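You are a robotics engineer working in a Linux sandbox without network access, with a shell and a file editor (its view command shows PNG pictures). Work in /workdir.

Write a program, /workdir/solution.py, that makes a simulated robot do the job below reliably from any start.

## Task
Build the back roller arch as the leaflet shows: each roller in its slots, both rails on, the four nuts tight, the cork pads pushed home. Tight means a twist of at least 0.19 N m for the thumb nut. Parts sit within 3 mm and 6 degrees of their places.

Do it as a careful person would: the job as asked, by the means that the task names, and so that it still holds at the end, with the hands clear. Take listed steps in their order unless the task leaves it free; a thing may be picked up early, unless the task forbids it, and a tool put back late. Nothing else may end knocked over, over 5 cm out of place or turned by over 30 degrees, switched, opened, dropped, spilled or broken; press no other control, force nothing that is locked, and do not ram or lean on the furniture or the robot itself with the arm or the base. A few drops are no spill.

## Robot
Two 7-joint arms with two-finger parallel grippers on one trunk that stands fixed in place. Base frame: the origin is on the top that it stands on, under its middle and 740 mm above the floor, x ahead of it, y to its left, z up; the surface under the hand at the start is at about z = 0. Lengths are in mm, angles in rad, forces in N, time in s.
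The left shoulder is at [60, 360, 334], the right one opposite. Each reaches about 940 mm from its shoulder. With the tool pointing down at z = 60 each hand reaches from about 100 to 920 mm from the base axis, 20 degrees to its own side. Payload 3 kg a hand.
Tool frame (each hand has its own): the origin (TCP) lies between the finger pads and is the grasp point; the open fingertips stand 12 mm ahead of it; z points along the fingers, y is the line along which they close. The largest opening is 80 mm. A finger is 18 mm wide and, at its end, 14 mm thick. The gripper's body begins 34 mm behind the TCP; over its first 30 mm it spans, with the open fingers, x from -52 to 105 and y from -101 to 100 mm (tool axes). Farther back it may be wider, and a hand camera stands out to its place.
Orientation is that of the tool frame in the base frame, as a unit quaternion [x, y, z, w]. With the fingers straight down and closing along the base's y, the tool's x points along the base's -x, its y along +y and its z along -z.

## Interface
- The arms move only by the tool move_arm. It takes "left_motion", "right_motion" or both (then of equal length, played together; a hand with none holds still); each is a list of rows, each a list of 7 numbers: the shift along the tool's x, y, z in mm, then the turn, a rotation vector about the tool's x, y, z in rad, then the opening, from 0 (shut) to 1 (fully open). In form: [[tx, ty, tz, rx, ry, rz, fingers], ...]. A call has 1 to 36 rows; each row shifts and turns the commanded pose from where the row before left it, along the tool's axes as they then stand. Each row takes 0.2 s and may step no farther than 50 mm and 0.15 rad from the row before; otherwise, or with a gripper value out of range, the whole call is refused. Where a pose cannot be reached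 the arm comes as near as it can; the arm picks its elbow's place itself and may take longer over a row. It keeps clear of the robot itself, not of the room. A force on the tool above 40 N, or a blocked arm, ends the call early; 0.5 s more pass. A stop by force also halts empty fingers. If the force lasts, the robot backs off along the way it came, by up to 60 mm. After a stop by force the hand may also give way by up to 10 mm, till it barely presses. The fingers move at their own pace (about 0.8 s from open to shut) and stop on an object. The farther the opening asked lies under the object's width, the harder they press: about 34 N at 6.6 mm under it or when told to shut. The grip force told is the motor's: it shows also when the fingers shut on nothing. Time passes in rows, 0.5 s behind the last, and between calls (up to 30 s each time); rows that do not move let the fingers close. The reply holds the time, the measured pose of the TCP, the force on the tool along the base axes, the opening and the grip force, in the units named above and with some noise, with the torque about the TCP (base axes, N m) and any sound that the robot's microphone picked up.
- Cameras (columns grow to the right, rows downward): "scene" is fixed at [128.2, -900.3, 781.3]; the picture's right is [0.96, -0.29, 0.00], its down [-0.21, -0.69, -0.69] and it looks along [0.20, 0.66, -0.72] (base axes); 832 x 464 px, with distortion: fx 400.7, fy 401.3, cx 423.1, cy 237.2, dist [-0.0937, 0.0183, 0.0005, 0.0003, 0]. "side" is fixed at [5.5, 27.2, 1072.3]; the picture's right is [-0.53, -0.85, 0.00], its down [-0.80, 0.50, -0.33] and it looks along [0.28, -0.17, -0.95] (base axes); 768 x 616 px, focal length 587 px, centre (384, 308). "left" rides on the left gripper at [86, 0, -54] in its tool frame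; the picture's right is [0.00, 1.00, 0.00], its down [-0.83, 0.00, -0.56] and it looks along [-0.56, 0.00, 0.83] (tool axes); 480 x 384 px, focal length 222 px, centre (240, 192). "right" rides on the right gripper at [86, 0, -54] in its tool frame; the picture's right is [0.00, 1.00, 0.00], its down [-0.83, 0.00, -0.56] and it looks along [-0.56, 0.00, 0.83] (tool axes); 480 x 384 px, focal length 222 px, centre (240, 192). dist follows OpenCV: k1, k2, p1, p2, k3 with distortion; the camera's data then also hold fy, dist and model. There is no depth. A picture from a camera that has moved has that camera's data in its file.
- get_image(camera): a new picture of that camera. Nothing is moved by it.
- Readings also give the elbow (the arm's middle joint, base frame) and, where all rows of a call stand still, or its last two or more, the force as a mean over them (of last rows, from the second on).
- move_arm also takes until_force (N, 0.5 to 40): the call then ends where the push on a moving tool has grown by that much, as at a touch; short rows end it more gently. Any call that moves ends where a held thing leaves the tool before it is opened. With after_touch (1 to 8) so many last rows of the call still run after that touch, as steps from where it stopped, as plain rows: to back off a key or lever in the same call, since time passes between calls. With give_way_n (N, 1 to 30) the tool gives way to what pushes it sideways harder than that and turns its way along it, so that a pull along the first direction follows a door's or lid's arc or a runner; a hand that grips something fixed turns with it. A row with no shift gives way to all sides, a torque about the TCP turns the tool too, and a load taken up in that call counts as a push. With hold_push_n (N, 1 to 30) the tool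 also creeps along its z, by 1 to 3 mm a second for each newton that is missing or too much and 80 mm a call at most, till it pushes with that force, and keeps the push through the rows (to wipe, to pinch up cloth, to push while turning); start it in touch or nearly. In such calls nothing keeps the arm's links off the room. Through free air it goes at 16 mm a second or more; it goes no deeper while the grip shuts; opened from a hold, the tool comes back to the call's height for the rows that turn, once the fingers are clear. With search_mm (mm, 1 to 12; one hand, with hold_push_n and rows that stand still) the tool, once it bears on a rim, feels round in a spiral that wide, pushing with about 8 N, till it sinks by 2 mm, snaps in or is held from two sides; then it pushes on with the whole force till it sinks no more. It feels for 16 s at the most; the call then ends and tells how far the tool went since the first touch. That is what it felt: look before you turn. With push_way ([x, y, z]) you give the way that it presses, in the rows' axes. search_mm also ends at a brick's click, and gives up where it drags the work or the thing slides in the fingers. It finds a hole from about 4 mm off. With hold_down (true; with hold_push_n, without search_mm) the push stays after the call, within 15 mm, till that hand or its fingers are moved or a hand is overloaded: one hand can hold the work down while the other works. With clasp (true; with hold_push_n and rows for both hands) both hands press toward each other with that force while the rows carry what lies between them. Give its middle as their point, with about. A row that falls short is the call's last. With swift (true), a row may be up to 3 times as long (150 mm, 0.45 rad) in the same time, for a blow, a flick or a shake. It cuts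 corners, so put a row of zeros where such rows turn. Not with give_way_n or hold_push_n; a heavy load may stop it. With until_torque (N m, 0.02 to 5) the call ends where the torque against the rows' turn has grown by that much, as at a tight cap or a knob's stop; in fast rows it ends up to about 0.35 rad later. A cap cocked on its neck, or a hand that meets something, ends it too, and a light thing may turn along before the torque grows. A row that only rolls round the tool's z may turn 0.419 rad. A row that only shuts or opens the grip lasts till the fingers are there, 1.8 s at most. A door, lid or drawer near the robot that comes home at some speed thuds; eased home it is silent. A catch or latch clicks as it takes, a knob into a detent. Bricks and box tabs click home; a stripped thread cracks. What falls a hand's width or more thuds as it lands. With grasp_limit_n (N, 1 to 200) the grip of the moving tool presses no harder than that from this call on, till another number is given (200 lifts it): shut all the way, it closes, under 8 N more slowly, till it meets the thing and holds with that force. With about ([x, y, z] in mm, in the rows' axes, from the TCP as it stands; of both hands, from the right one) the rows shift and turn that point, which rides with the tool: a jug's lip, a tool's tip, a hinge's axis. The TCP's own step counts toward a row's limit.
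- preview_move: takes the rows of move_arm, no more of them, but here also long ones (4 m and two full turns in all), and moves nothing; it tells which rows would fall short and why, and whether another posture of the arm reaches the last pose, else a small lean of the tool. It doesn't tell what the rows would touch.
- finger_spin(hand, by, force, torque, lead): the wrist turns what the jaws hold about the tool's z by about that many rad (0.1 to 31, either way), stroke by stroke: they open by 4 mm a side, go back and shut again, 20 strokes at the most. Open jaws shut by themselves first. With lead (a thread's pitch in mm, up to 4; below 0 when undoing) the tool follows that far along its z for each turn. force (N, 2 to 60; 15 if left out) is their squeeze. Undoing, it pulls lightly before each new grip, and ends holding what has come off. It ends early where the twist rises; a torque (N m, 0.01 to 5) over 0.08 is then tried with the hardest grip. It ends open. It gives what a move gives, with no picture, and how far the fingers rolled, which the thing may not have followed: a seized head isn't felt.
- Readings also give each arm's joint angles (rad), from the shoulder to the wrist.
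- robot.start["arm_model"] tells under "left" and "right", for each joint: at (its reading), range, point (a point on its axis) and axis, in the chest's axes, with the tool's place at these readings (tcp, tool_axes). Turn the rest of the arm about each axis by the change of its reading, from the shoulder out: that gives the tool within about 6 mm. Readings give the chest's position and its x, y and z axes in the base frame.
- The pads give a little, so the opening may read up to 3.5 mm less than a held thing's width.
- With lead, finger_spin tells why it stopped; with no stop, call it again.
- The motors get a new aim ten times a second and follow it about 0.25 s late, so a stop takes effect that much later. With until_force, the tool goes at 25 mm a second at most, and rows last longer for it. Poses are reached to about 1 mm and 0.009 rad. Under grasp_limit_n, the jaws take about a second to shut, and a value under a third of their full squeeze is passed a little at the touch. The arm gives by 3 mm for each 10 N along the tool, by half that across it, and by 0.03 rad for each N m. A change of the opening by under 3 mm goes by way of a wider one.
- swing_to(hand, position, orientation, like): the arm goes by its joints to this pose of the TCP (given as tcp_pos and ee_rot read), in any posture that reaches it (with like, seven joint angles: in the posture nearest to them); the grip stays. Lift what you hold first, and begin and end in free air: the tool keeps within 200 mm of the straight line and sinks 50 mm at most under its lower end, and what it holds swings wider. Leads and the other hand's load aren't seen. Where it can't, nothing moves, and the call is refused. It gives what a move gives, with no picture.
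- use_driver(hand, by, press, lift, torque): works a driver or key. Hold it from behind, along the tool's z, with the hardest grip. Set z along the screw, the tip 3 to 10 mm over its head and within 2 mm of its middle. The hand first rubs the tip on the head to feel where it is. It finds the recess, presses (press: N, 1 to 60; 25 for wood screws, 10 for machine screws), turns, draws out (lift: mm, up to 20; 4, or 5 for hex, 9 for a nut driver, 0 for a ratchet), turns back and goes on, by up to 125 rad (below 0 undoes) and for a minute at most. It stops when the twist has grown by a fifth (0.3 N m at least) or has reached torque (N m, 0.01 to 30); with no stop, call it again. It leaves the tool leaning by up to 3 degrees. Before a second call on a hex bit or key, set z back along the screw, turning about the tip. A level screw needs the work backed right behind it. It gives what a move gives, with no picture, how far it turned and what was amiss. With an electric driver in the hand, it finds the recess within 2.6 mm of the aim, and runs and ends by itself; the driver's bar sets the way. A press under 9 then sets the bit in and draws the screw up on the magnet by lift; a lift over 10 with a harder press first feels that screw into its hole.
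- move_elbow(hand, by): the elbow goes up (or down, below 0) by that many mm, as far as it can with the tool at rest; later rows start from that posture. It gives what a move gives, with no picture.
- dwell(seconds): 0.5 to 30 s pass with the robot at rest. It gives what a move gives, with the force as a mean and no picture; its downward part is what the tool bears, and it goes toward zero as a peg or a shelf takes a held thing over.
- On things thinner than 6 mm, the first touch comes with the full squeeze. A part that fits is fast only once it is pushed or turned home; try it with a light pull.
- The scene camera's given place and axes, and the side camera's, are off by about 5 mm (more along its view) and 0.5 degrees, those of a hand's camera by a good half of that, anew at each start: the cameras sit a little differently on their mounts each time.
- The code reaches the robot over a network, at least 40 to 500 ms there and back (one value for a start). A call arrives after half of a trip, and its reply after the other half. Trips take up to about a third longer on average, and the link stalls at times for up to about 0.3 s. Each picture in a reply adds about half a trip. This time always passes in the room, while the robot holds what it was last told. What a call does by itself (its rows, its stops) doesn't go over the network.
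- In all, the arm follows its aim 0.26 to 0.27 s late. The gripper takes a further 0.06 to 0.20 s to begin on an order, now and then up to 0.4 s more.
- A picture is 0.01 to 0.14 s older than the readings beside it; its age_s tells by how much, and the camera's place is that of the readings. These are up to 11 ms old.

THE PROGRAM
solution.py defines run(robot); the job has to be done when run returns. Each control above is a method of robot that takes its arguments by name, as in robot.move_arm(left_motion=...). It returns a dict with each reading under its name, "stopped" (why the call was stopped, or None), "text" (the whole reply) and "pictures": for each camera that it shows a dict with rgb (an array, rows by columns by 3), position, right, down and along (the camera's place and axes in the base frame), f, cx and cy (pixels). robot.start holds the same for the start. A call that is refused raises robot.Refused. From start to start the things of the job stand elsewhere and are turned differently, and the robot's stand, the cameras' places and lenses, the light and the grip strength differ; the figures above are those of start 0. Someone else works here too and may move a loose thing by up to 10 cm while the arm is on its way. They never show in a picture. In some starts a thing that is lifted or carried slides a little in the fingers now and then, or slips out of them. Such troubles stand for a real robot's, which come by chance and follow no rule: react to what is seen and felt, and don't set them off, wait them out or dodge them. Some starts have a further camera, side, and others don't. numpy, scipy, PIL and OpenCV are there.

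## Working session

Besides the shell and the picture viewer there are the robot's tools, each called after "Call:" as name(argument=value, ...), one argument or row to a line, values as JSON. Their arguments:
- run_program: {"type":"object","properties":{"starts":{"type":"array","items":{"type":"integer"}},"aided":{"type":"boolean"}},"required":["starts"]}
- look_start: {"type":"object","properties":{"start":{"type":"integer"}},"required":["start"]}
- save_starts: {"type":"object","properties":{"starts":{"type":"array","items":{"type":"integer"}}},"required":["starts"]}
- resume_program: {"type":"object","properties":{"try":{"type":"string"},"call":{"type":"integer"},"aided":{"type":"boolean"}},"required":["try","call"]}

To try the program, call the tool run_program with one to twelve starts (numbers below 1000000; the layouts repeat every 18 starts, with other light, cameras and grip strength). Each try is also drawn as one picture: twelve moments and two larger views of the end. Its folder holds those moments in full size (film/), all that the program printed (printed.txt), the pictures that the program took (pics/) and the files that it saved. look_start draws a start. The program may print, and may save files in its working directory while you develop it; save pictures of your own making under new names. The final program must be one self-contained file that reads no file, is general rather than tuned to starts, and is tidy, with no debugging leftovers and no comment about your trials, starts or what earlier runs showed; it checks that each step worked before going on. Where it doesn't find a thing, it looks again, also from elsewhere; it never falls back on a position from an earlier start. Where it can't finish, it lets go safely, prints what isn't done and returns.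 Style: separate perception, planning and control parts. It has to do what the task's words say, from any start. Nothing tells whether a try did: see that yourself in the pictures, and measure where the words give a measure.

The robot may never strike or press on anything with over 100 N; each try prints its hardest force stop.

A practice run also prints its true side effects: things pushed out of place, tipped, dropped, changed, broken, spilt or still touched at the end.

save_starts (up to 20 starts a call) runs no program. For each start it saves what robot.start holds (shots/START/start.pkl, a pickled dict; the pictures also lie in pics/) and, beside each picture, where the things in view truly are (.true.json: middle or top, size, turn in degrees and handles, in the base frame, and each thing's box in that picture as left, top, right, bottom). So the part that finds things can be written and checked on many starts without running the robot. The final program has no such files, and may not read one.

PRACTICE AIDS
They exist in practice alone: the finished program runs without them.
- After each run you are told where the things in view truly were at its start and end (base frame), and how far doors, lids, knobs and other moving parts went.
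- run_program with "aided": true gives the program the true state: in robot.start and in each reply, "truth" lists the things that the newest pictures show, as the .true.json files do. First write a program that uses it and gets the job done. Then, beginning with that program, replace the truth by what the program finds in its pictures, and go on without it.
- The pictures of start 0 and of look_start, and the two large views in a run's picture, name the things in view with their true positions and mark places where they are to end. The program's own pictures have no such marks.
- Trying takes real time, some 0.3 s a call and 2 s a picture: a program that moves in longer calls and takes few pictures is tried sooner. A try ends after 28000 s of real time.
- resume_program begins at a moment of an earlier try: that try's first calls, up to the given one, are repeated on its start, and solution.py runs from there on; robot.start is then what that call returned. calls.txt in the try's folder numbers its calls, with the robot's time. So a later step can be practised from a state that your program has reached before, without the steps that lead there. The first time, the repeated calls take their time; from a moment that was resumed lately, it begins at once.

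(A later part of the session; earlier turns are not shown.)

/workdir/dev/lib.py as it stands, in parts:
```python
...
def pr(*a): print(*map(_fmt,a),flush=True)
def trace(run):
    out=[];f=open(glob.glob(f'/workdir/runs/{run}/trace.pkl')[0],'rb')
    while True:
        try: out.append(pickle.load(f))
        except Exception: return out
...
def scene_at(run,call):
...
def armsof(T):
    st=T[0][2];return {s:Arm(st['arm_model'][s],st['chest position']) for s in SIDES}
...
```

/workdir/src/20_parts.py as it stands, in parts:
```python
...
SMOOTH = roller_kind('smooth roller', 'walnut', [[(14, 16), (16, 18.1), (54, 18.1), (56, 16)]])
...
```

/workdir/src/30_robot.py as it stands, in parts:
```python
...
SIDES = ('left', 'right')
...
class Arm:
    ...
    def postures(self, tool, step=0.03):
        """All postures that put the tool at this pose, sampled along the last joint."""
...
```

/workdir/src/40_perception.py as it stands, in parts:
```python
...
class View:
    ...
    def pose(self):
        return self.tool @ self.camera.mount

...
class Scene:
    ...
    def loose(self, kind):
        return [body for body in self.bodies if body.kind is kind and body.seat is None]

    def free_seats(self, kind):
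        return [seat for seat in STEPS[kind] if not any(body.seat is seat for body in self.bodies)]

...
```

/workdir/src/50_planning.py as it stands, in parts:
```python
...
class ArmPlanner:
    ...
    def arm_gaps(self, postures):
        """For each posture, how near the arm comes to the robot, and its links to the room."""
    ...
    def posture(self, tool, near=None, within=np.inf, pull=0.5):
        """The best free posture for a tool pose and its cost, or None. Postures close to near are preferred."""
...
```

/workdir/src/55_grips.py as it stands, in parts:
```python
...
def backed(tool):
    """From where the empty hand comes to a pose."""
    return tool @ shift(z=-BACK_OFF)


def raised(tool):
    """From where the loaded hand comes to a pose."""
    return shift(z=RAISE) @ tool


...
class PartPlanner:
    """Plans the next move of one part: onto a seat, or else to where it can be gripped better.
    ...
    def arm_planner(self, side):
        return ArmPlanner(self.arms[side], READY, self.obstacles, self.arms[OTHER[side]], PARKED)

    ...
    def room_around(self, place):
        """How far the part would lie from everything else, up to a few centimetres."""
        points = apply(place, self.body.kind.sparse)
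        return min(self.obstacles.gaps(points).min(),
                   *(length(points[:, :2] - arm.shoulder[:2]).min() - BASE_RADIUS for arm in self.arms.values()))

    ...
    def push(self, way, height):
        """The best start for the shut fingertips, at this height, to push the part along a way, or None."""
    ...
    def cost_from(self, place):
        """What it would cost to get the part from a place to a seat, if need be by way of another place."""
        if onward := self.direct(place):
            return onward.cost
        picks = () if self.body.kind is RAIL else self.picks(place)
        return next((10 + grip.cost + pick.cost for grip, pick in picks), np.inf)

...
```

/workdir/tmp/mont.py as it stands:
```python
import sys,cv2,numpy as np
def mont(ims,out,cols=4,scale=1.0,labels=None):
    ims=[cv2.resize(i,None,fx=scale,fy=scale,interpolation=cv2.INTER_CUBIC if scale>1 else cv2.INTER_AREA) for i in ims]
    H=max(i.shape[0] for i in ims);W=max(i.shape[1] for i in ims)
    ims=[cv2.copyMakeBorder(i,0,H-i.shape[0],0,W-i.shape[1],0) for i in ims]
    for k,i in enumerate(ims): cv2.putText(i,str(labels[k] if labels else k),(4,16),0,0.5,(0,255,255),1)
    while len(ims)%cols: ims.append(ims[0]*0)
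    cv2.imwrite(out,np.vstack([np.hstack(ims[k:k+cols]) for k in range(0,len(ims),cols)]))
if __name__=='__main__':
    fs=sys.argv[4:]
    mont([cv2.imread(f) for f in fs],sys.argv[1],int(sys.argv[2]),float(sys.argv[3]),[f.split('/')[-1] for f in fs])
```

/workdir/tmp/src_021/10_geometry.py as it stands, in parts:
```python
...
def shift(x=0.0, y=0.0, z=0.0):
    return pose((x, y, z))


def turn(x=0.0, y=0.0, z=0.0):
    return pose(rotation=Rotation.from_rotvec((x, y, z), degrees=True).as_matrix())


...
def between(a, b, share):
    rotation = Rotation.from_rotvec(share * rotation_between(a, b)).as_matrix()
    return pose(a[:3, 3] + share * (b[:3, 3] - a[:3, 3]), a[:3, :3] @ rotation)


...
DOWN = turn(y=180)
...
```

```bash
cd /workdir && cat src/40_*
```

```text
# ======================================================================================
# Perception: pictures
# ======================================================================================

# Each material is a streak in the plane of log(red / green) and log(blue / green), counted from the table's colour.
COLOURS = {'table': ((-0.04, 0.03), (0.07, -0.05)), 'paper': ((0.18, -0.12), (0.26, -0.22)),
           'walnut': ((0.32, -0.16), (0.58, -0.39)), 'wood': ((0.33, -0.35), (0.55, -0.75)),
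           'brass': ((0.18, -0.33), (0.42, -1.2)), 'teal': ((-0.18, -0.08), (-1.0, -0.08))}


def chroma(image):
    logs = np.log(cv2.GaussianBlur(image, (0, 0), 0.7) + 10)
    return np.dstack([logs[..., 0] - logs[..., 1], logs[..., 2] - logs[..., 1]])


class Camera:
    """What is known of one hand camera: how it sits on the hand and which tint it gives the table."""

    def __init__(self):
        self.mount, self.tints = CAMERA_MOUNT, []

    def learn_tint(self, image):
        tints = chroma(image)[::4, ::4].reshape(-1, 2)
        bluish = tints[(tints[:, 1] - tints[:, 0] > 0.12) & (tints[:, 0] > -0.45)]
        if len(bluish) > len(tints) / 10:
            self.tints.append(np.median(bluish, axis=0))

    @property
    def tint(self):
        return np.median(self.tints or [(-0.2, 0.13)], axis=0).astype(np.float32)


class View:
    """One picture of a hand camera, with the pose it was taken from and the robot's own parts in it."""

    def __init__(self, camera, picture, position, gap, robot_balls):
        axes = np.column_stack([picture['right'], picture['down'], picture['along']])
        self.tool = pose(position, Rotation.from_matrix(axes @ CAMERA_MOUNT[:3, :3].T).as_matrix())
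        self.camera, self.image, self.robot_balls = camera, picture['rgb'].astype(np.float32), robot_balls
        self.focal, self.centre = picture['f'], np.array([picture['cx'], picture['cy']]) - 0.5
        self.hand = Body(hand_shape(round(gap), with_camera=False), self.tool)
        camera.learn_tint(self.image)

    @property
    def pose(self):
        return self.tool @ self.camera.mount

    @property
    def eye(self):
        return self.pose[:3, 3]

    def project(self, points):
        local = apply(inverse(self.pose), points)
        return local[:, :2] / np.maximum(local[:, 2:], 0.1) * self.focal + self.centre

    def from_plane(self, origin, cell):
        """The homography from the cells (column along y, row along x) of a level grid to pixels."""
        lens = np.array([[self.focal, 0, self.centre[0]], [0, self.focal, self.centre[1]], [0, 0, 1]])
        return lens @ inverse(self.pose)[:3] @ np.column_stack([(0, cell, 0, 0), (cell, 0, 0, 0), (*origin, 1)])

    @cached_property
    def colours(self):
        """For each material, how likely each pixel shows it."""
        tints, weights = chroma(self.image) - self.camera.tint, {}
        for name, ends in COLOURS.items():
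            start, end = np.float32(ends)
            along = np.clip((tints - start) @ (end - start) / dot(end - start, end - start), 0, 1)
            off = tints - start - along[..., None] * (end - start)
            weights[name] = 1 / (1 + (off[..., 0] ** 2 + off[..., 1] ** 2) / 0.04 ** 2) ** 3
        total = sum(weights.values()) + 3e-4
        shares = {name: weight / total for name, weight in weights.items()}
        glare = np.clip((self.image[..., 0] - 205) / 30, 0, 1) * (1 - shares['table'] - shares['wood'])
        return {**shares, 'brass': np.maximum(shares['brass'], glare), 'wood': shares['wood'] + 0.8 * shares['brass'],
                'any part': sum(shares[name] for name in ('walnut', 'wood', 'brass', 'teal'))}

    def paint(self, cover, pieces):
        """Paints convex pieces into a map that tells for each pixel up to which height things are hidden."""
        cover, to_camera = cover.copy(), inverse(self.pose)
        fresh = np.full_like(cover, -FAR)
        for piece in sorted(pieces, key=lambda corners: corners[:, 2].max()):
            local = apply(to_camera, piece)
            ahead, behind = local[local[:, 2] > 5], local[local[:, 2] <= 5][:, None]
            cut = behind + (ahead - behind) * ((5 - behind[..., 2:]) / (ahead - behind)[..., 2:])
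            local = np.vstack([ahead, cut.reshape(-1, 3)])
            if len(local):
                outline = np.round(local[:, :2] / local[:, 2:] * self.focal + self.centre).astype(np.int32)
                cv2.fillConvexPoly(fresh, cv2.convexHull(outline), float(piece[:, 2].max()))
        return np.maximum(cover, cv2.dilate(fresh, np.ones((3, 3))))

    @cached_property
    def robot_cover(self):
        return self.paint(np.full(self.image.shape[:2], -FAR, np.float32),
                          [ball[:3] + ball[3] * GLOBE for ball in self.robot_balls])

    def cover(self, bodies):
        return self.paint(self.robot_cover, [apply(body.pose, piece) for body in [self.hand, *bodies]
                                             for piece in body.kind.pieces])

    def sees(self, points, bodies):
        """Which points are in the picture and hidden neither by the robot nor by the bodies."""
        pixels = np.round(self.project(points)).astype(int)
        seen = np.all((pixels > 2) & (pixels < np.array(self.image.shape[1::-1]) - 3), axis=1)
        seen[seen] = points[seen, 2] > self.robot_cover[pixels[seen, 1], pixels[seen, 0]]
        seen[seen] = ~self.hand.hides(points[seen], self.eye, grown=0.8)
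        for body in bodies:
            seen[seen] = ~body.hides(points[seen], self.eye)
        return seen

    def edge_offsets(self, pixels, normals, reach):
        """How far along each normal the likeliest edge lies, in pixels, and how strong it is."""
        step = 0.25 if reach < 5 else 0.5
        offsets = np.arange(-reach - 2, reach + 2.01, step)
        profiles = 0
        for aside in (-0.8, 0, 0.8):
            at = (pixels + aside * normals[:, ::-1] * (1, -1))[:, None] + offsets[:, None] * normals[:, None]
            profiles += cv2.remap(self.image, np.float32(at), None, cv2.INTER_LINEAR, borderMode=cv2.BORDER_REPLICATE)
        slopes = length(ndimage.gaussian_filter1d(profiles / 3, 0.6 / step, axis=1, order=1)) / step
        before, here, after, offsets = slopes[:, :-2], slopes[:, 1:-1], slopes[:, 2:], offsets[1:-1]
        peaks = (here >= before) & (here > after) & (np.abs(offsets) <= reach)
        best = np.arange(len(pixels)), np.argmax(peaks * np.sqrt(here) * np.exp(-(offsets / reach) ** 2), axis=1)
        fine = 0.5 * (before - after)[best] / np.minimum((before + after - 2 * here)[best], -1e-6)
        return offsets[best[1]] + step * np.clip(fine, -1, 1), (peaks * here)[best]


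# ======================================================================================
# Perception: measuring a thing by its edges
# ======================================================================================

# How far a thing may be from its guess: mm along x, y, z, then degrees about them.
ON_TABLE = (30, 30, 0.02, 0.01, 0.01, 20)
LEVEL = (30, 30, 5, 0.05, 0.05, 20)
ANYHOW = (10, 10, 10, 8, 8, 8)
ON_SEAT = (1.5, 1.5, 6, 3, 3, 1.5)
IN_HAND = (6, 0.4, 4, 0.5, 8, 0.4)
NUT_IN_HAND = (0.2, 0.4, 4, 0.5, 8, 0.4)
RAIL_IN_HAND = (0.4, 0.5, 4, 1, 8, 0.3)
RAIL_WATCHED = (6, 0.5, 4, 3, 8, 0.3)
Match = namedtuple('Match', 'points gradients offsets weights')
Fit = namedtuple('Fit', 'body support colour spread')


def outline(body, view, others):
    """Indices of the body's edge points that show as edges in the view."""
    points, _, normals_a, normals_b = body.kind.edges
    rays = apply(inverse(body.pose), view.eye) - points
    front_a, front_b = dot(rays, normals_a) > 0, dot(rays, normals_b) > 0
    some = np.flatnonzero((front_a != front_b) | (front_a & front_b & (dot(normals_a, normals_b) < 0.6)))
    return some[view.sees(apply(body.pose, points[some]), [body, *others])]


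def match_edges(body, view, some, reach):
    """For some edge points of a body: how many pixels off they are, and how that changes as they move."""
    camera = view.pose
    points = apply(body.pose, body.kind.edges.points[some])
    local = apply(inverse(camera), points)
    tangents = body.kind.edges.tangents[some] @ (camera[:3, :3].T @ body.pose[:3, :3]).T
    flat = local[:, :2] / local[:, 2:]
    along = (tangents[:, :2] - flat * tangents[:, 2:]) * view.focal / local[:, 2:]
    normals = unit(along[:, ::-1] * (1, -1))
    offsets, strengths = view.edge_offsets(view.project(points), normals, reach)
    gradients = np.c_[normals, -dot(normals, flat)] * view.focal / local[:, 2:] @ camera[:3, :3].T
    scale = np.minimum(1, 1.5 / length(gradients))
    return Match(points, gradients * scale[:, None], offsets * scale, np.clip((strengths - 3) / 9, 0, 1))


def twist_rows(match, about):
    """How the offsets answer to a small shift and turn along the axes of a pose."""
    moments = np.cross(match.points - about[:3, 3], match.gradients) * np.pi / 180
    return np.hstack([match.gradients @ about[:3, :3], moments @ about[:3, :3]])


def twisted(twist):
    return shift(*twist[:3]) @ turn(*twist[3:])


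def robust_step(rows, offsets, weights, reach, so_far, leeway):
    """The change of the unknowns that best explains the offsets, outliers aside."""
    step, stiffness = np.zeros(len(so_far)), 1 / np.square(leeway)
    for tolerance in np.linspace(reach / 1.5, max(0.3, reach / 5), 5):
        trusted = rows.T * (weights / (1 + ((offsets - rows @ step) / tolerance) ** 2) ** 2)
        step = np.linalg.solve(trusted @ rows + np.diag(stiffness), trusted @ offsets - stiffness * so_far)
    return step


def colour_share(body, colour, views, others):
    """How much of the body's visible surface has a colour; None if hardly any of it is in view."""
    points, normals = body.kind.skin
    some = thinned(points, body.kind.radius / 8)
    points, normals = apply(body.pose, points[some]), normals[some] @ body.pose[:3, :3].T
    shares = []
    for view in views:
        facing = points[(angle(normals, view.eye - points) < 60) & (normals[:, 2] > 0.3)]
        columns, rows = np.round(view.project(facing[view.sees(facing, [body, *others])])).astype(int).T
        shares.extend(view.colours[colour][rows, columns])
    return np.mean(shares) if len(shares) >= 5 else None


def fit(kind, guess, views, others, leeway=ON_TABLE, about=None, reach=5.0):
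    """Moves a thing from a guess until its edges lie on those in the pictures.

    The leeway counts in the axes of the pose given as about, or else in the base's, about the thing's middle.
    The support is the share of its edges that were found, for the direction of movement where that is least;
    the spread is how far its farthest point could be off, in mm.
    """
    body, so_far = Body(kind, guess), np.zeros(6)
    about = pose(body.middle) if about is None else about
    for count, span in enumerate(np.geomspace(reach, 1.5, 4).tolist() + [1.5]):
        if count in (0, 2):
            shown = [(view, some) for view in views for some in [outline(body, view, others)] if len(some) > 4]
        if not shown:
            return Fit(Body(kind, guess), 0.0, None, np.inf)
        match = Match(*map(np.concatenate, zip(*[match_edges(body, view, some, span) for view, some in shown])))
        rows = twist_rows(match, about)
        step = robust_step(rows, match.offsets, match.weights, span, so_far, leeway)
        so_far += step
        body.pose = about @ twisted(so_far) @ inverse(about) @ guess
    found = np.minimum(1, 3 * match.weights) * np.exp(-((match.offsets - rows @ step) / 0.7) ** 2)
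    per_mm = np.repeat([1, 180 / np.pi / kind.radius], 3)
    rows, free = rows * per_mm, np.array(leeway) > 1
    sure, expected = (rows.T * found) @ rows, rows.T @ rows
    support = (sure.diagonal()[free] + 0.3) / (expected.diagonal()[free] + 0.3)
    sure += np.diag(np.square(per_mm / leeway))
    if kind.spin_axis is not None:
        spin = np.r_[0, 0, 0, body.pose[:3, kind.spin_axis] @ about[:3, :3]]
        sure += 100 * np.outer(spin, spin)
    colour = colour_share(body, kind.colour, views, others)
    return Fit(body, support.min(), colour, np.linalg.eigvalsh(sure)[0] ** -0.5)


def calibrate(frame, views, others):
    """Corrects the cameras' mounts, and the frame's pose, until all views agree on the frame."""
    cameras = list(dict.fromkeys(view.camera for view in views))
    leeway = np.r_[ON_TABLE, np.tile((3, 3, 6, 0.4, 0.4, 0.4), len(cameras))]
    so_far = np.zeros(len(leeway))
    for count, reach in enumerate((11, 9, 7, 5, 4, 3, 2, 1.5, 1.5)):
        if count in (0, 5):
            shown = [(view, some) for view in views for some in [outline(frame, view, others)] if len(some) > 4]
        matches, blocks = [match_edges(frame, view, some, reach) for view, some in shown], []
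        for (view, _), match in zip(shown, matches):
            blocks.append([twist_rows(match, frame.pose)]
                          + [-twist_rows(match, view.pose) * (camera is view.camera) for camera in cameras])
        match = Match(*map(np.concatenate, zip(*matches)))
        step = robust_step(np.block(blocks), match.offsets, match.weights, reach, so_far, leeway)
        so_far += step
        frame.pose = frame.pose @ twisted(step[:6])
        for camera, twist in zip(cameras, step[6:].reshape(-1, 6)):
            camera.mount = camera.mount @ twisted(twist)


# ======================================================================================
# Perception: searching the table
# ======================================================================================

WHOLE_TABLE = ((-60, -1050), (780, 690))
CELL, LAYER = 3.0, 6.0
SURE, LIKELY = 0.35, 0.22


def area_around(point, reach):
    return np.clip([point[:2] - reach, point[:2] + reach], *WHOLE_TABLE)


class Sweep:
    """Level maps of an area at any height, each pieced together from what several views show there."""

    def __init__(self, views, area, others, cell=CELL):
        self.origin, self.cell = np.array(area[0], float), cell
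        self.size = ((np.array(area[1]) - self.origin) / cell).astype(int)
        self.xs, self.ys = (np.float32(start + cell * np.arange(count)) for start, count in zip(self.origin, self.size))
        self.views = [(view, view.cover(others)) for view in views]

    def warps(self, colour, z):
        """For each view: the map of a colour, the map of the hidden heights, and each cell's depth in the view."""
        for view, cover in self.views:
            maps = cv2.warpPerspective(cv2.merge([view.colours[colour], cover]), view.from_plane((*self.origin, z), self.cell),
                                       self.size[::-1], flags=cv2.INTER_LINEAR | cv2.WARP_INVERSE_MAP, borderValue=(0, 1e4))
            a, b, c, d = np.float32(inverse(view.pose)[2])
            yield maps[..., 0], maps[..., 1], (a * self.xs + c * z + d)[:, None] + b * self.ys

    def layer(self, colour, z):
        """How surely each cell shows the colour in all views that see it."""
        total, weights = 0, 0
        for shown, cover, depth in self.warps(colour, z):
            weight = ((cover < 0) & (depth > 30)) * (200 / np.maximum(depth, 200)) ** 3
            total, weights = total + weight * shown, weights + weight
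        return np.float32((total + 0.004) / (weights + 0.01)) ** 2

    def guesses(self, kind, rest, count):
        """The poses at which the thing's top and its surroundings best match the maps, with their scores."""
        points, weights = template(kind, rest.pose)
        levels, border = np.round(points[:, 2] / LAYER), int(length(points[:, :2]).max() / self.cell) + 1
        layers = {level: np.pad(self.layer(kind.colour, level * LAYER), border) for level in set(levels)}
        best, best_yaw = np.full(self.size, -1, np.float32), np.zeros(self.size)
        for yaw in np.arange(-rest.span / 2, rest.span / 2, min(10, np.degrees(6 / kind.radius))):
            cells = np.round(apply(turn(z=yaw), points)[:, :2] / self.cell).astype(int) + border
            score = np.zeros_like(best)
            for (i, j), level, weight in zip(cells, levels, weights):
                cv2.scaleAdd(layers[level][i:i + self.size[0], j:j + self.size[1]], weight, score, score)
            best_yaw[score > best], best = yaw, np.maximum(best, score)
        peaks = np.argwhere((best == ndimage.maximum_filter(best, 13)) & (best > 0.12))
        peaks = sorted(map(tuple, peaks), key=lambda peak: -best[peak])[:count]
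        return [(best[i, j], shift(self.xs[i], self.ys[j]) @ turn(z=best_yaw[i, j]) @ rest.pose) for i, j in peaks]


def template(kind, rest):
    """Points on the top of a lying thing, with positive weights, and just beside it, with negative ones."""
    points = apply(rest, kind.cloud)
    origin = points[:, :2].min(0) - 4.5 * kind.spacing
    cells = ((points[:, :2] - origin) / kind.spacing).astype(int)
    heights = np.full(cells.max(0) + 5, -1.0)
    np.maximum.at(heights, tuple(cells.T), points[:, 2])
    filled = ndimage.binary_closing(heights >= 0)
    nearest = ndimage.distance_transform_edt(heights < 0, return_distances=False, return_indices=True)
    away = ndimage.distance_transform_edt(~filled)
    groups = []
    for region in (ndimage.binary_erosion(filled), (away > 1.1) & (away < 2.3)):
        group = np.c_[origin + (np.argwhere(region) + 0.5) * kind.spacing, heights[tuple(nearest)][region]]
        groups.append(spread_out(group[group[:, 2] < 130], 50))
    return np.vstack(groups), np.repeat([1 / len(groups[0]), -1 / len(groups[1])], list(map(len, groups)))


def overlap(a, b):
    """Whether two bodies would take up the same room."""
    if length(a.middle - b.middle) > a.kind.radius + b.kind.radius:
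        return False
    return np.mean(b.gaps(apply(a.pose, a.kind.skin.points[::5])) < -1) > 0.04


def nearest_views(views, point, count=5):
    """The nearest views that have the point well in the picture."""
    showing = [view for view in views if angle(view.pose[:3, 2], point - view.eye) < 55]
    return sorted(showing, key=lambda view: length(point - view.eye))[:count]


def quality(found):
    return found.support * (0.7 if found.colour is None else min(1.0, found.colour / 0.6))


def fit_lying(kind, guess, views, others):
    """Fits a thing that lies on the table. A roller may lie in a rack, and its ridges can be taken for each other."""
    if kind not in ROLLERS:
        return fit(kind, guess, views, others)
    found = max((fit(kind, shift(z=z) @ guess, views, others, LEVEL) for z in (0, RACK_RISE)), key=quality)
    rise = found.body.pose[2, 3] - guess[2, 3]
    settled = shift(z=min((-rise, RACK_RISE - rise), key=abs) if rise < RACK_RISE + 4 else 0) @ found.body.pose
    slips = (0, -RIDGE_PITCH, RIDGE_PITCH) if kind is RIDGED else (0,)
    return max((fit(kind, settled @ shift(x), views, others) for x in slips), key=quality)


def search(kind, views, others, count, area=WHOLE_TABLE, any_way_up=False):
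    """The things of a kind that the views show in an area, apart from those already known, the surest first."""
    sweep, fits = Sweep(views, area, others), []
    for rest in kind.rests if any_way_up else kind.rests[:1]:
        for score, guess in sweep.guesses(kind, rest, count + 4):
            found = fit_lying(kind, guess, nearest_views(views, guess[:3, 3]), others)
            note('   cand', found.body, 'score', score, 'sup', found.support, 'col', found.colour, 'spr', found.spread)  # dev
            fits.append((score + 2 * quality(found), found))
    accepted = []
    for merit, found in sorted(fits, key=lambda pair: -pair[0]):
        if (merit > 1.1 and found.colour and quality(found) > SURE and found.spread < 2
                and not any(overlap(found.body, other) for other in [*others, *accepted])):
            accepted.append(found.body)
            found.body.merit = quality(found), found  # dev
    return accepted


# ======================================================================================
# Perception: the whole scene
# ======================================================================================

def broad(cells, width):
    """Those of the marked cells that lie in patches at least so many cells wide."""
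    return ndimage.binary_opening(cells, np.ones((width, width)))


class Room:
    """The table top and whatever stands on it that has no model: a map of heights, carved by the views."""
    CELL, TALL = 6.0, 700.0

    def __init__(self, views, bodies):
        sweep = Sweep(views, WHOLE_TABLE, bodies, self.CELL)
        x, y = np.meshgrid(sweep.xs, sweep.ys, indexing='ij')
        self.grid, ground = np.dstack([x, y]), sweep.layer('table', 0)
        taken = np.zeros(ground.shape, bool)
        for body in bodies:
            taken[self.cells(body.cloud)] = True
        taken = ndimage.binary_dilation(taken, iterations=2)
        labels = ndimage.label(broad(ground > 0.5, 5))[0]
        sizes = np.bincount(labels[labels > 0], minlength=1)
        table = sizes[labels] > sizes.max() / 5
        nearest, farthest = x.min(0, where=table, initial=1e4), x.max(0, where=table, initial=0)
        beyond = x > np.percentile(farthest[farthest > farthest.max() - 70], 20)
        self.on_table = ((x > np.percentile(nearest, 20) + 20) & ~beyond
                         & (y > np.median(y.min(1, where=table, initial=0)) + 20))
        strange = ((ground < 0.08) | ((ground < 0.25) & (x > 500))) & self.on_table & ~taken
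        bulky = broad(ndimage.binary_closing(broad(strange, 3), iterations=3) | strange, 5)
        self.heights = np.maximum(self.carve(sweep, bulky, table), 15 * broad(strange, 2))
        self.heights[beyond] = self.TALL
        self.bare = ndimage.binary_erosion(((ground > 0.4) | taken) & self.on_table, iterations=2)

    def cells(self, points):
        cells = np.round((points[..., :2] - self.grid[0, 0]) / self.CELL).astype(int)
        return tuple(np.moveaxis(np.clip(cells, 0, np.array(self.grid.shape[:2]) - 1), -1, 0))

    def carve(self, sweep, standing, table):
        """Each cell's column rises until a view sees the table or a known thing through it."""
        heights = np.zeros(standing.shape)
        for z in (20, 40, 60, 80, 100, 130, 170):
            heights[standing] = z
            for (view, _), (shown, cover, depth) in zip(sweep.views, sweep.warps('table', z)):
                below = view.eye[:2] + (self.grid - view.eye[:2]) * view.eye[2] / max(view.eye[2] - z, 1)
                through = (depth > 30) & (cover < min(z, 90)) & ((cover > 0) | (shown > 0.9) & table[self.cells(below)])
                standing = standing & ~broad(through, 3)
        heights[standing] = np.clip(lid(self.grid[standing, 0]), 200, self.TALL)
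        return ndimage.grey_closing(heights, 7) * (heights > 0)

    def explain(self, body):
        """Takes a body that was found later off the map."""
        taken = np.zeros(self.heights.shape, bool)
        taken[self.cells(body.cloud)] = True
        self.heights[ndimage.binary_dilation(taken, iterations=3) & (self.heights < 70)] = 0
        vars(self).pop('cloud', None)

    def is_on_table(self, points):
        return self.on_table[self.cells(points)].all()

    def is_bare(self, points):
        return self.bare[self.cells(points)].all()

    @cached_property
    def cloud(self):
        beside = ndimage.minimum_filter(self.heights, 3)
        low = (self.heights > 0) & (self.heights < self.TALL)
        points = [np.c_[self.grid[low], self.heights[low]]]
        for z in (*range(6, 130, 8), *range(130, int(self.TALL), 20)):
            wall = self.grid[(beside < z) & (z < self.heights)]
            points.append(np.c_[wall, np.full(len(wall), z)])
        return np.vstack(points)


def lid(x):
    """How high anything is taken to stand at most, so far ahead of the robot."""
    return np.interp(x, (440, 660, 680), (100, 400, 900))


def unseen_room():
    """The lid as a cloud of points, to keep above until the table has been seen."""
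    grid = np.mgrid[-100:900:20, -1100:900:20].reshape(2, -1).T
    return np.c_[grid, lid(grid[:, 0])]


class Scene:
    """What is known of the table and of the things on it."""
    COUNTS = {LEAFLET: 1, RAIL: 2, BALL: 2, SMOOTH: 2, RACKS[0]: 1, RACKS[1]: 1, PAD: 2, RIDGED: 3, NUT: 4}

    def __init__(self):
        self.cameras = {side: Camera() for side in SIDES}
        self.bodies, self.lost, self.frame, self.room = [], [], None, None

    def others(self, *bodies):
        return [body for body in self.bodies if body not in bodies]

    def loose(self, kind):
        return [body for body in self.bodies if body.kind is kind and body.seat is None]

    def free_seats(self, kind):
        return [seat for seat in STEPS[kind] if not any(body.seat is seat for body in self.bodies)]

    def next_kind(self):
        """The kind of part that the leaflet has next; None once all are built in."""
        return next((kind for kind in STEPS if self.free_seats(kind)), None)

    def missing(self, kind):
        return self.COUNTS[kind] - sum(body.kind is kind for body in self.bodies)

    def clouds(self, *without):
        return [self.room.cloud if self.room else unseen_room()] + [body.cloud for body in self.others(*without)]

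    def move_frame(self, place):
        self.frame.pose = place
        for body in self.bodies:
            if body.seat is not None:
                body.pose = place @ body.seat

    def spot_frame(self, views):
        """Finds the frame roughly, by its colour alone; True if it is there."""
        for score, guess in Sweep(views, WHOLE_TABLE, []).guesses(FRAME, FRAME.rests[0], 1):
            if score > 0.4:
                self.frame = Body(FRAME, guess)
                self.bodies = [self.frame]
                return True
        return False

    def add_missing(self, views, area=WHOLE_TABLE, any_way_up=False):
        """Searches twice, since the things found first explain what hides the others."""
        for kind in filter(self.missing, 2 * list(self.COUNTS)):
            for body in search(kind, views, self.bodies, self.missing(kind), area, any_way_up):
                if self.missing(kind) and self.room.is_on_table(body.middle):
                    note('found', body, body.merit[0], body.merit[1].spread, versus(body, views))  # dev
                    self.bodies.append(body)
                    self.room.explain(body)

    def map_all(self, views):
        """Finds the table, the things on it, and what is left over then."""
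        self.room = Room(views, self.bodies)
        self.add_missing(views)
        self.room = Room(views, self.bodies)

    def lose(self, body):
        """Notes that a body has to be searched for around its last place."""
        if body in self.bodies:
            note('lost', body)  # dev
            self.bodies.remove(body)
            self.lost.append(body)

    def notice_gaps(self, view, *without):
        """Loses the things in whose place the view shows the bare table."""
        for body in self.others(self.frame, *without):
            if body.seat is None and body.kind is not LEAFLET and length(body.middle - view.eye) < 400:
                if (colour_share(body, 'table', [view], self.others(body)) or 0) > 0.6:
                    self.lose(body)

    def remeasure(self, body, views, leeway=ON_TABLE, about=None, nudges=()):
        """Corrects a body's pose; False if the views don't show it there. Nudges are twists to further guesses."""
        found = fit(body.kind, body.pose, views, self.others(body), leeway, about, reach=7)
        if nudges and quality(found) < 0.6:
            guesses = [about @ twisted(nudge) @ inverse(about) @ body.pose for nudge in nudges]
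            nudged = max((fit(body.kind, guess, views, self.others(body), leeway, about, reach=7) for guess in guesses),
                         key=quality)
            note('  nudged', quality(found), quality(nudged))  # dev
            found = nudged if quality(nudged) > max(quality(found), SURE) + 0.08 and nudged.spread < 3 else found
        note('  fit', found.body, 'moved', difference(body.pose, found.body.pose), 'sup', found.support, 'col', found.colour, 'spr', found.spread, versus(found.body, views))  # dev
        as_expected = np.all(np.less(difference(body.pose, found.body.pose), (2.5, 2.5)))
        if quality(found) < (LIKELY if as_expected else SURE):
            return False
        body.pose = found.body.pose
        self.move_frame(self.frame.pose)
        return True

    def find_frame_again(self, views):
        """Finds the frame near its last place, with all that is built into it; True if it is there."""
        old, standing = self.frame.pose, [body for body in self.others(self.frame) if body.seat is None]
        built_in = [apply(body.seat, piece) for body in self.others(self.frame, *standing) for piece in body.kind.pieces]
        whole = Kind('arch', 'any part', FRAME.pieces + built_in)
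        sweep = Sweep(views, area_around(old[:3, 3], 380), [])
        guesses = [guess @ turn(z=yaw + 180 * (difference(old, guess)[1] > 90))
                   for _, guess in sweep.guesses(whole, whole.rests[0], 3) for yaw in (0, -4, 4)]
        found = max((fit(whole, guess, views, standing, reach=9) for guess in [old, *guesses]), key=quality)
        note('  frame again', found.body, found.support, found.colour)  # dev
        if quality(found) > SURE:
            self.move_frame(found.body.pose)
        return self.remeasure(self.frame, views)
```

```bash
cd /workdir && cat dev/t34.py dev/t23.py dev/all.sh dev/lg.sh build.sh; cat dev/ed.py
```

```text
from lib import *
S=scene_at('021_start54',197);arms=armsof(trace('021_start54'));b=S.loose(SMOOTH)[0];b.pose[2,3]=18;F={s:[] for s in SIDES}
for ign in ([],S.loose(RAIL)):
  P=PartPlanner(S,arms,F,b,S.free_seats(SMOOTH),ign)
  for d in (0,-20,-40):
    for roll in (-8,-16,-20,-24):
      for pitch in (-8,0,8,16,24):
        tool=b.pose@shift(d)@turn(x=roll)@turn(y=pitch)@shift(z=6)@DOWN
        g=min(P.obstacles.hand_gap(tool,28),hand_floor(tool,28)+1)
        if g>1.5 and (not ign or d==0):
            o=[]
            for s in SIDES:
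                for f in (0,180):
                    A=P.arm_planner(s);q=arms[s].postures(tool@turn(z=f));o.append(A.arm_gaps(q).max() if len(q) else -99.)
            pr(len(ign),d,roll,pitch,g,o,[bool(P.reach(s,tool,0)) for s in SIDES])
  pr('direct',bool(P.direct(b.pose)),'push',[bool(P.push(d*b.pose[:3,0],8)) for d in (-20,-40,20)])
from lib import *
# offline: plans with routes
rnd=np.random.default_rng(0)
for i in map(int,sys.argv[1:]):
    S,arms=loadscene(i);out=[];t00=time.time();Q={'left':np.array([0.85,0.39,0.18,1.89,0.08,0.94,0.97]),'right':PARKED};RT=[0,0,0]
    def trav(side,q,op,load=None,tag=''):
        t0=time.time();L=np.zeros((0,3))
        if load:
            L=np.vstack([apply(turn(y=p)@load[1],load[0].kind.sparse) for p in ((0,-6,6) if load[0].kind is RAIL else (0,))]);L=L[thinned(L,8)]
        P=ArmPlanner(arms[side],Q[side],Obstacles(S.clouds(*(load[:1] if load else ()))),arms[OTHER[side]],Q[OTHER[side]])
        for m in (40.,25.,14.):
            R=Router(P,q,op,L,m);p=R.path(rnd)
            if p: break
        RT[0]+=time.time()-t0;RT[1]+=1;RT[2]+=len(p or ())
        if not p: out.append('[NOROUTE %s%s %.0f %.0f %s]'%(side[0],tag,R.ends[0][1],R.ends[1][1],R.arm_gaps.round()))
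        if not p: pickle.dump((arms,side,dict(Q),q,op,L,S.clouds(*(load[:1] if load else ()))),open(f'/workdir/tmp/nr_{i}_{len(out)}_{side[0]}{tag}.pkl','wb'))
        elif m<40 or len(p)>4: out.append('[%s%s m%.0f n%d]'%(side[0],tag,m,len(p)))
        if p: Q[side]=q
        return p
    def go(reach,q,op,load=None,tag=''):
        o=OTHER[reach.side];pp=PARKED
        if np.abs(pp-Q[o]).max()>0.25 and not trav(o,pp,30,tag='park'):
            trav(reach.side,PARKED,op,load,'own');trav(o,pp,30,tag='park2');Q[o]=pp
        trav(reach.side,q,op,load,tag);Q[reach.side]=q
    for kind,seats in STEPS.items():
        seats=list(seats);n=0;out.append('|'+kind.name[:3])
        while seats and S.loose(kind) and n<10:
            t0=time.time();p=plan_move(S,arms,{s:[] for s in SIDES},kind);n+=1;dt=time.time()-t0;tt='(%.0fs)'%dt if dt>20 else ''
            if p is None:
                b=S.loose(kind)[0];out.append('NONE%s'%b.middle[:2].round().astype(int)+tt);b.seat=seats.pop();b.pose=S.frame.pose@b.seat;continue
            if isinstance(p,Shove):
                out.append('sh%s%.0f'%(p.start.side[0],length(p.way))+tt);go(p.start,p.start.raised,0);p.body.pose=shift(*p.way)@p.body.pose;continue
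            H=HANDLING[p.body.kind];out.append('%s%s%.0f'%('as' if p.seat is None else '',p.pick.side[0],p.cost)+tt)
            go(p.pick,p.pick.backed,H.opening,None,'pick');Q[p.pick.side]=p.pick.raised
            go(p.put,p.put.raised,H.width,(p.body,inverse(p.pick.tool)@p.body.pose),'put');Q[p.put.side]=p.put.backed
            if p.seat is None: p.body.pose=p.place
            else: p.body.seat=p.seat;p.body.pose=S.frame.pose@p.seat;seats=[s for s in seats if s is not p.seat]
    print(i,*out,'%.0fs routes %.0fs %d %d'%(time.time()-t00,*RT),flush=True)
#!/bin/bash
cd /workdir/dev; (python3 $1 0 1 2 3 4 5 6 7 8 > /tmp/a.txt 2>&1 &  python3 $1 9 10 11 12 13 14 15 16 17 > /tmp/b.txt 2>&1; wait); cat /tmp/a.txt /tmp/b.txt
#!/bin/bash
# lg.sh run from to [m]: merged log between call numbers
d=$(ls -d /workdir/runs/$1); ( grep -v "${X:- cand }" $d/log.txt; [ -n "$4" ] && sed 's/ [0-9.]*s\( \|$\)/ /; s/the commanded pose.*//; s/stopped in row/STOP/; s/the force on the tool//; s/, /,/g' $d/moves.txt ) | awk -v a=$2 -v b=$3 '{n=substr($2,2)+0; if(n>=a&&n<=b) print n, ($3~/^(move_|swing|finge)/?0:1), $0}' | sort -s -n -k1,1 -k2,2 | cut -d' ' -f4- | sed 's/ roller//; s/thumb //; s/cork //; s/ -\?0.0 -\?0.0>/>/g; s/  */ /g; s/Transfer //; s/ col [0-9.]* spr/ s/; s/ yaw -\?0.[0-4] tilt 0//; s/moved //' | cut -c1-${W:-170} | uniq
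#!/bin/bash
# usage: build.sh [final | extra files...]
cd /workdir
if [ "$1" = final ]; then cat src/*.py | grep -v '# dev$' | sed 's/Refused as refusal:/Refused:/' > solution.py
else cat src/*.py "$@" dev/trace.py > solution.py; fi
python3 -m py_compile solution.py && wc -l solution.py; rm -rf __pycache__
import glob
def sub(f,a,b,n=1):
    f=glob.glob('/workdir/src/%s*'%f)[0];s=open(f).read(); assert s.count(a)>=1,(f,a)
    assert n==0 or s.count(a)==1,('many',f,a)
    open(f,'w').write(s.replace(a,b))
def block(f,start,end,new):
    """replace from start up to (not including) end; end None = to the file's end"""
    f=glob.glob('/workdir/src/%s*'%f)[0];s=open(f).read(); assert s.count(start)==1,(s.count(start),f,start)
    i=s.index(start);j=len(s) if end is None else s.index(end,i+1)
    open(f,'w').write(s[:i]+new+s[j:])
```

```bash
cd /workdir/dev && cat > t35.py <<'E'
from lib import *
S=scene_at('021_start54',197);arms=armsof(trace('021_start54'));b=S.loose(SMOOTH)[0];b.pose[2,3]=18;F={s:[] for s in SIDES}
P=PartPlanner(S,arms,F,b,S.free_seats(SMOOTH))
for roll,pitch in ((-16,-8),(-16,0)):
  for f in (0,180):
    tool=b.pose@turn(x=roll)@turn(y=pitch)@shift(z=6)@DOWN@turn(z=f)
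    for s in SIDES:
        A=P.arm_planner(s);o=[]
        for t in (tool,between(tool, between(backed(tool), raised(tool), 0.5), 0.6),backed(tool),raised(tool)):
            q=arms[s].postures(t)
            if len(q):
                g=A.arm_gaps(q);k=np.argmax(g);o.append((len(q),int((g>12).sum()),round(g[k]),q[k].round(1),bool(A.posture(t))))
        print(roll,pitch,f,s);[print('   ',x) for x in o]
E
python3 t35.py
```

```text
-16 -8 0 left
    (59, 43, 18, array([ 0.5,  1.1,  1. ,  1.8, -1.4,  1.2, -2.7]), True)
    (60, 50, 14, array([ 0.3,  1.7,  1.5,  1.8, -1.9,  1.8, -2.7]), True)
    (61, 0, -2, array([ 0.3,  1.6,  1.5,  1.8, -1.8,  1.7, -2.7]), False)
    (56, 48, 18, array([ 0.3,  1.6,  1.5,  1.9, -1.8,  1.8, -2.7]), True)
-16 -8 0 right
    (114, 15, 32, array([ 0.2,  0.2,  0.4,  2.9, -2.7,  0.3,  1.8]), True)
    (87, 9, 32, array([ 0.6,  0. ,  0. ,  3. , -2.7,  0.2,  1.8]), True)
    (18, 0, 1, array([ 0.3, -0.1,  0.4,  3. , -2.7,  0.1,  1.8]), False)
    (80, 16, 32, array([-2.2,  0.1,  2.7,  3. , -2.6,  0.1,  1.6]), True)
-16 -8 180 left
    (89, 43, 18, array([ 0.3,  1.6,  1.4,  1.8, -1.9,  1.7,  0.5]), True)
    (91, 53, 14, array([-2.8, -1.4, -1.8,  1.8, -1.6,  1.6,  0.5]), True)
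    (91, 0, -2, array([-2.6, -0.9, -2.2,  1.8, -1.2,  1.1,  0.4]), False)
    (89, 51, 18, array([-2.7, -1.1, -2. ,  1.8, -1.4,  1.3,  0.5]), True)
-16 -8 180 right
    (116, 17, 32, array([ 0.1,  0.2,  0.4,  2.9, -2.7,  0.3, -1.4]), True)
    (87, 8, 32, array([ 0.9,  0. , -0.2,  3. , -2.7,  0.2, -1.3]), True)
    (20, 0, 2, array([ 0.3, -0.1,  0.3,  3. , -2.7,  0.1, -1.3]), False)
    (79, 17, 32, array([-2.2,  0.1,  2.7,  3. , -2.6,  0.1, -1.6]), True)
-16 0 0 left
    (60, 54, 24, array([ 0.2,  1.6,  1.4,  1.9, -1.9,  1.6, -2.7]), True)
    (58, 56, 20, array([-2.4, -0.7, -2.5,  2. , -1.1,  0.7, -2.7]), True)
    (63, 0, 10, array([ 0.5,  0.8,  0.9,  2. , -1.2,  0.9, -2.7]), False)
    (60, 58, 24, array([-2.7, -0.9, -2.2,  2. , -1.3,  1. , -2.7]), True)
-16 0 0 right
    (154, 150, 32, array([ 1.9,  0.5, -0.7,  2.8,  2.8,  0.1, -3. ]), True)
    (138, 30, 20, array([ 2. ,  0.2, -1.3,  2.9, -2.5,  0. ,  1.7]), True)
    (110, 0, -10, array([ 2.5,  0.3, -1.3,  2.9,  2.8, -0.1, -3.1]), False)
    (134, 0, 2, array([ 2.3,  0.3, -1.1,  2.9,  2.9, -0.1, -3.2]), False)
-16 0 180 left
    (93, 51, 31, array([ 0.2,  1.6,  1.4,  1.9, -1.9,  1.5,  0.5]), True)
    (95, 57, 29, array([ 0.2,  1.6,  1.4,  2. , -1.9,  1.6,  0.5]), True)
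    (96, 54, 19, array([ 0.2,  1.5,  1.4,  2. , -1.8,  1.5,  0.5]), True)
    (93, 57, 32, array([ 0.8,  0.6,  0.5,  2. , -0.9,  0.7,  0.3]), True)
-16 0 180 right
    (171, 169, 32, array([-0.1,  0.2,  0.6,  3. , -2.3,  0.4, -1.8]), True)
    (154, 48, 20, array([-1.2, -0.2,  1.9,  2.9, -2.5,  0.1, -1.4]), True)
    (132, 0, -10, array([-0.7, -0.3,  1.9,  2.9,  2.9, -0.1,  0. ]), False)
    (148, 0, 2, array([-0.9, -0.3,  1.7,  2.9, -2.8, -0.1, -0.9]), False)
```

```bash
cd /workdir/dev && grep -n "^def " lib.py && cat t33.py && ls ../runs | tail -5 && ls ../runs/021_start54 && ls ../runs/021_start54/film
```

```text
9:def _fmt(a):
16:def note(*a):
19:def pr(*a): print(*map(_fmt,a),flush=True)
20:def trace(run):
27:def truebody(t):
30:def truths(T):
37:def shots(T):
45:def mkviews(T,cams=None):
52:def overlay(v,bodies,sc=2):
63:def loadscene(i):
66:def topview(S,sc=0.33,extra=()):
73:def scene_at(run,call):
86:def armsof(T):
88:def state_at(T,call):
from lib import *
ims=[]
for i in map(int,sys.argv[1:]):
    S,arms=loadscene(i);a=np.linspace(0,6.3,200);c=np.c_[np.cos(a),np.sin(a),0*a]
    im=topview(S,0.8,[c*97+(60,-360,0),c*97+(60,360,0),c*52]);ims.append(im[130:,250:1300])
mont(ims,'/workdir/tmp/m.png',1)
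020_start65
021_start54
021_start57
021_start60
021_start65
calls.txt
film
film.png
log.txt
moves.txt
pics
printed.txt
scenes.pkl
solution.py
trace.pkl
00_0s.png
01_34s.png
02_58s.png
03_105s.png
04_151s.png
05_190s.png
06_265s.png
07_330s.png
08_456s.png
09_634s.png
10_705s.png
11_790s.png
```

View /workdir/start0/pics/000_side.png

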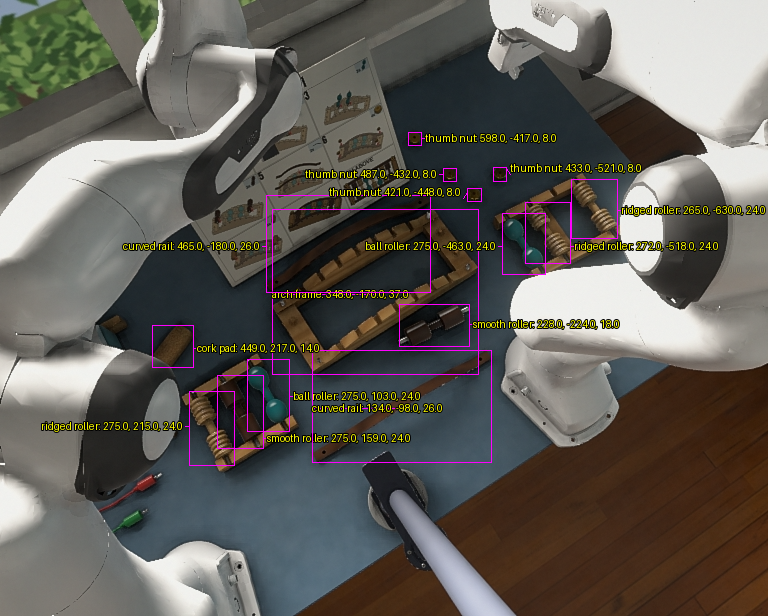

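```bash
cd /workdir/dev && cat > t35.py <<'E'
from lib import *
S=scene_at('021_start54',197);arms=armsof(trace('021_start54'));b=S.loose(SMOOTH)[0];b.pose[2,3]=18;F={s:[] for s in SIDES}
P=PartPlanner(S,arms,F,b,S.free_seats(SMOOTH))
pr(b.pose[:3,0])
for d in (-80,-60,-40,-20,20,60,100,140,160,180,200,220,240):
    m=b.pose@shift(d);pu=P.push(d*b.pose[:3,0],8)
    pr(d,m[:2,3],P.room_around(m),P.cost_from(m),pu and (pu.side,pu.cost))
E
python3 t35.py
```

```text
[0.11 0.99 0.  ]
-80 [ 220.27 -303.87] 30.00 18.20 [left 11.84]
-60 [ 222.38 -283.98] 28.76 22.54 None
-40 [ 224.48 -264.09] 26.06 inf [left 5.18]
-20 [ 226.58 -244.2 ] 23.34 inf [left 5.25]
20 [ 230.78 -204.42] 17.97 inf [left 1.75]
60 [ 234.99 -164.65] 12.69 inf None
100 [ 239.19 -124.87] 7.29 inf None
140 [243.39 -85.09] 1.80 inf None
160 [245.49 -65.2 ] 0.48 inf None
180 [247.6  -45.31] 0.79 inf None
200 [249.7  -25.42] 0.48 inf None
220 [251.8   -5.53] 0.44 inf None
240 [253.9   14.36] 0.62 inf None
```

```bash
cd /workdir/dev && grep -n "BACK_OFF\|backed(" ../src/*.py
```

```text
../src/55_grips.py:7:BACK_OFF, RAISE, RUN_UP, LEAST_GAP = 60.0, 50.0, 8.0, 1.5
../src/55_grips.py:30:def backed(tool):
../src/55_grips.py:32:    return tool @ shift(z=-BACK_OFF)
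../src/55_grips.py:105:        amid = planner.posture(between(tool, between(backed(tool), raised(tool), 0.5), 0.6), pull=0.1)
../src/55_grips.py:106:        for end in (tool, backed(tool), raised(tool)):
../src/55_grips.py:132:            crowding = self.crowding([(tool @ shift(z=-back), opening) for back in (0, 12, 30, BACK_OFF)]
../src/70_skills.py:64:        self.go(reach, backed(reach.tool), reach.backed)
../src/70_skills.py:71:            hand.move(backed(tool), step=15)
../src/70_skills.py:88:        hand.move(hand.aim @ shift(z=20 - BACK_OFF), step=20)
../src/70_skills.py:219:        hand.move(backed(hand.aim), step=15)
```

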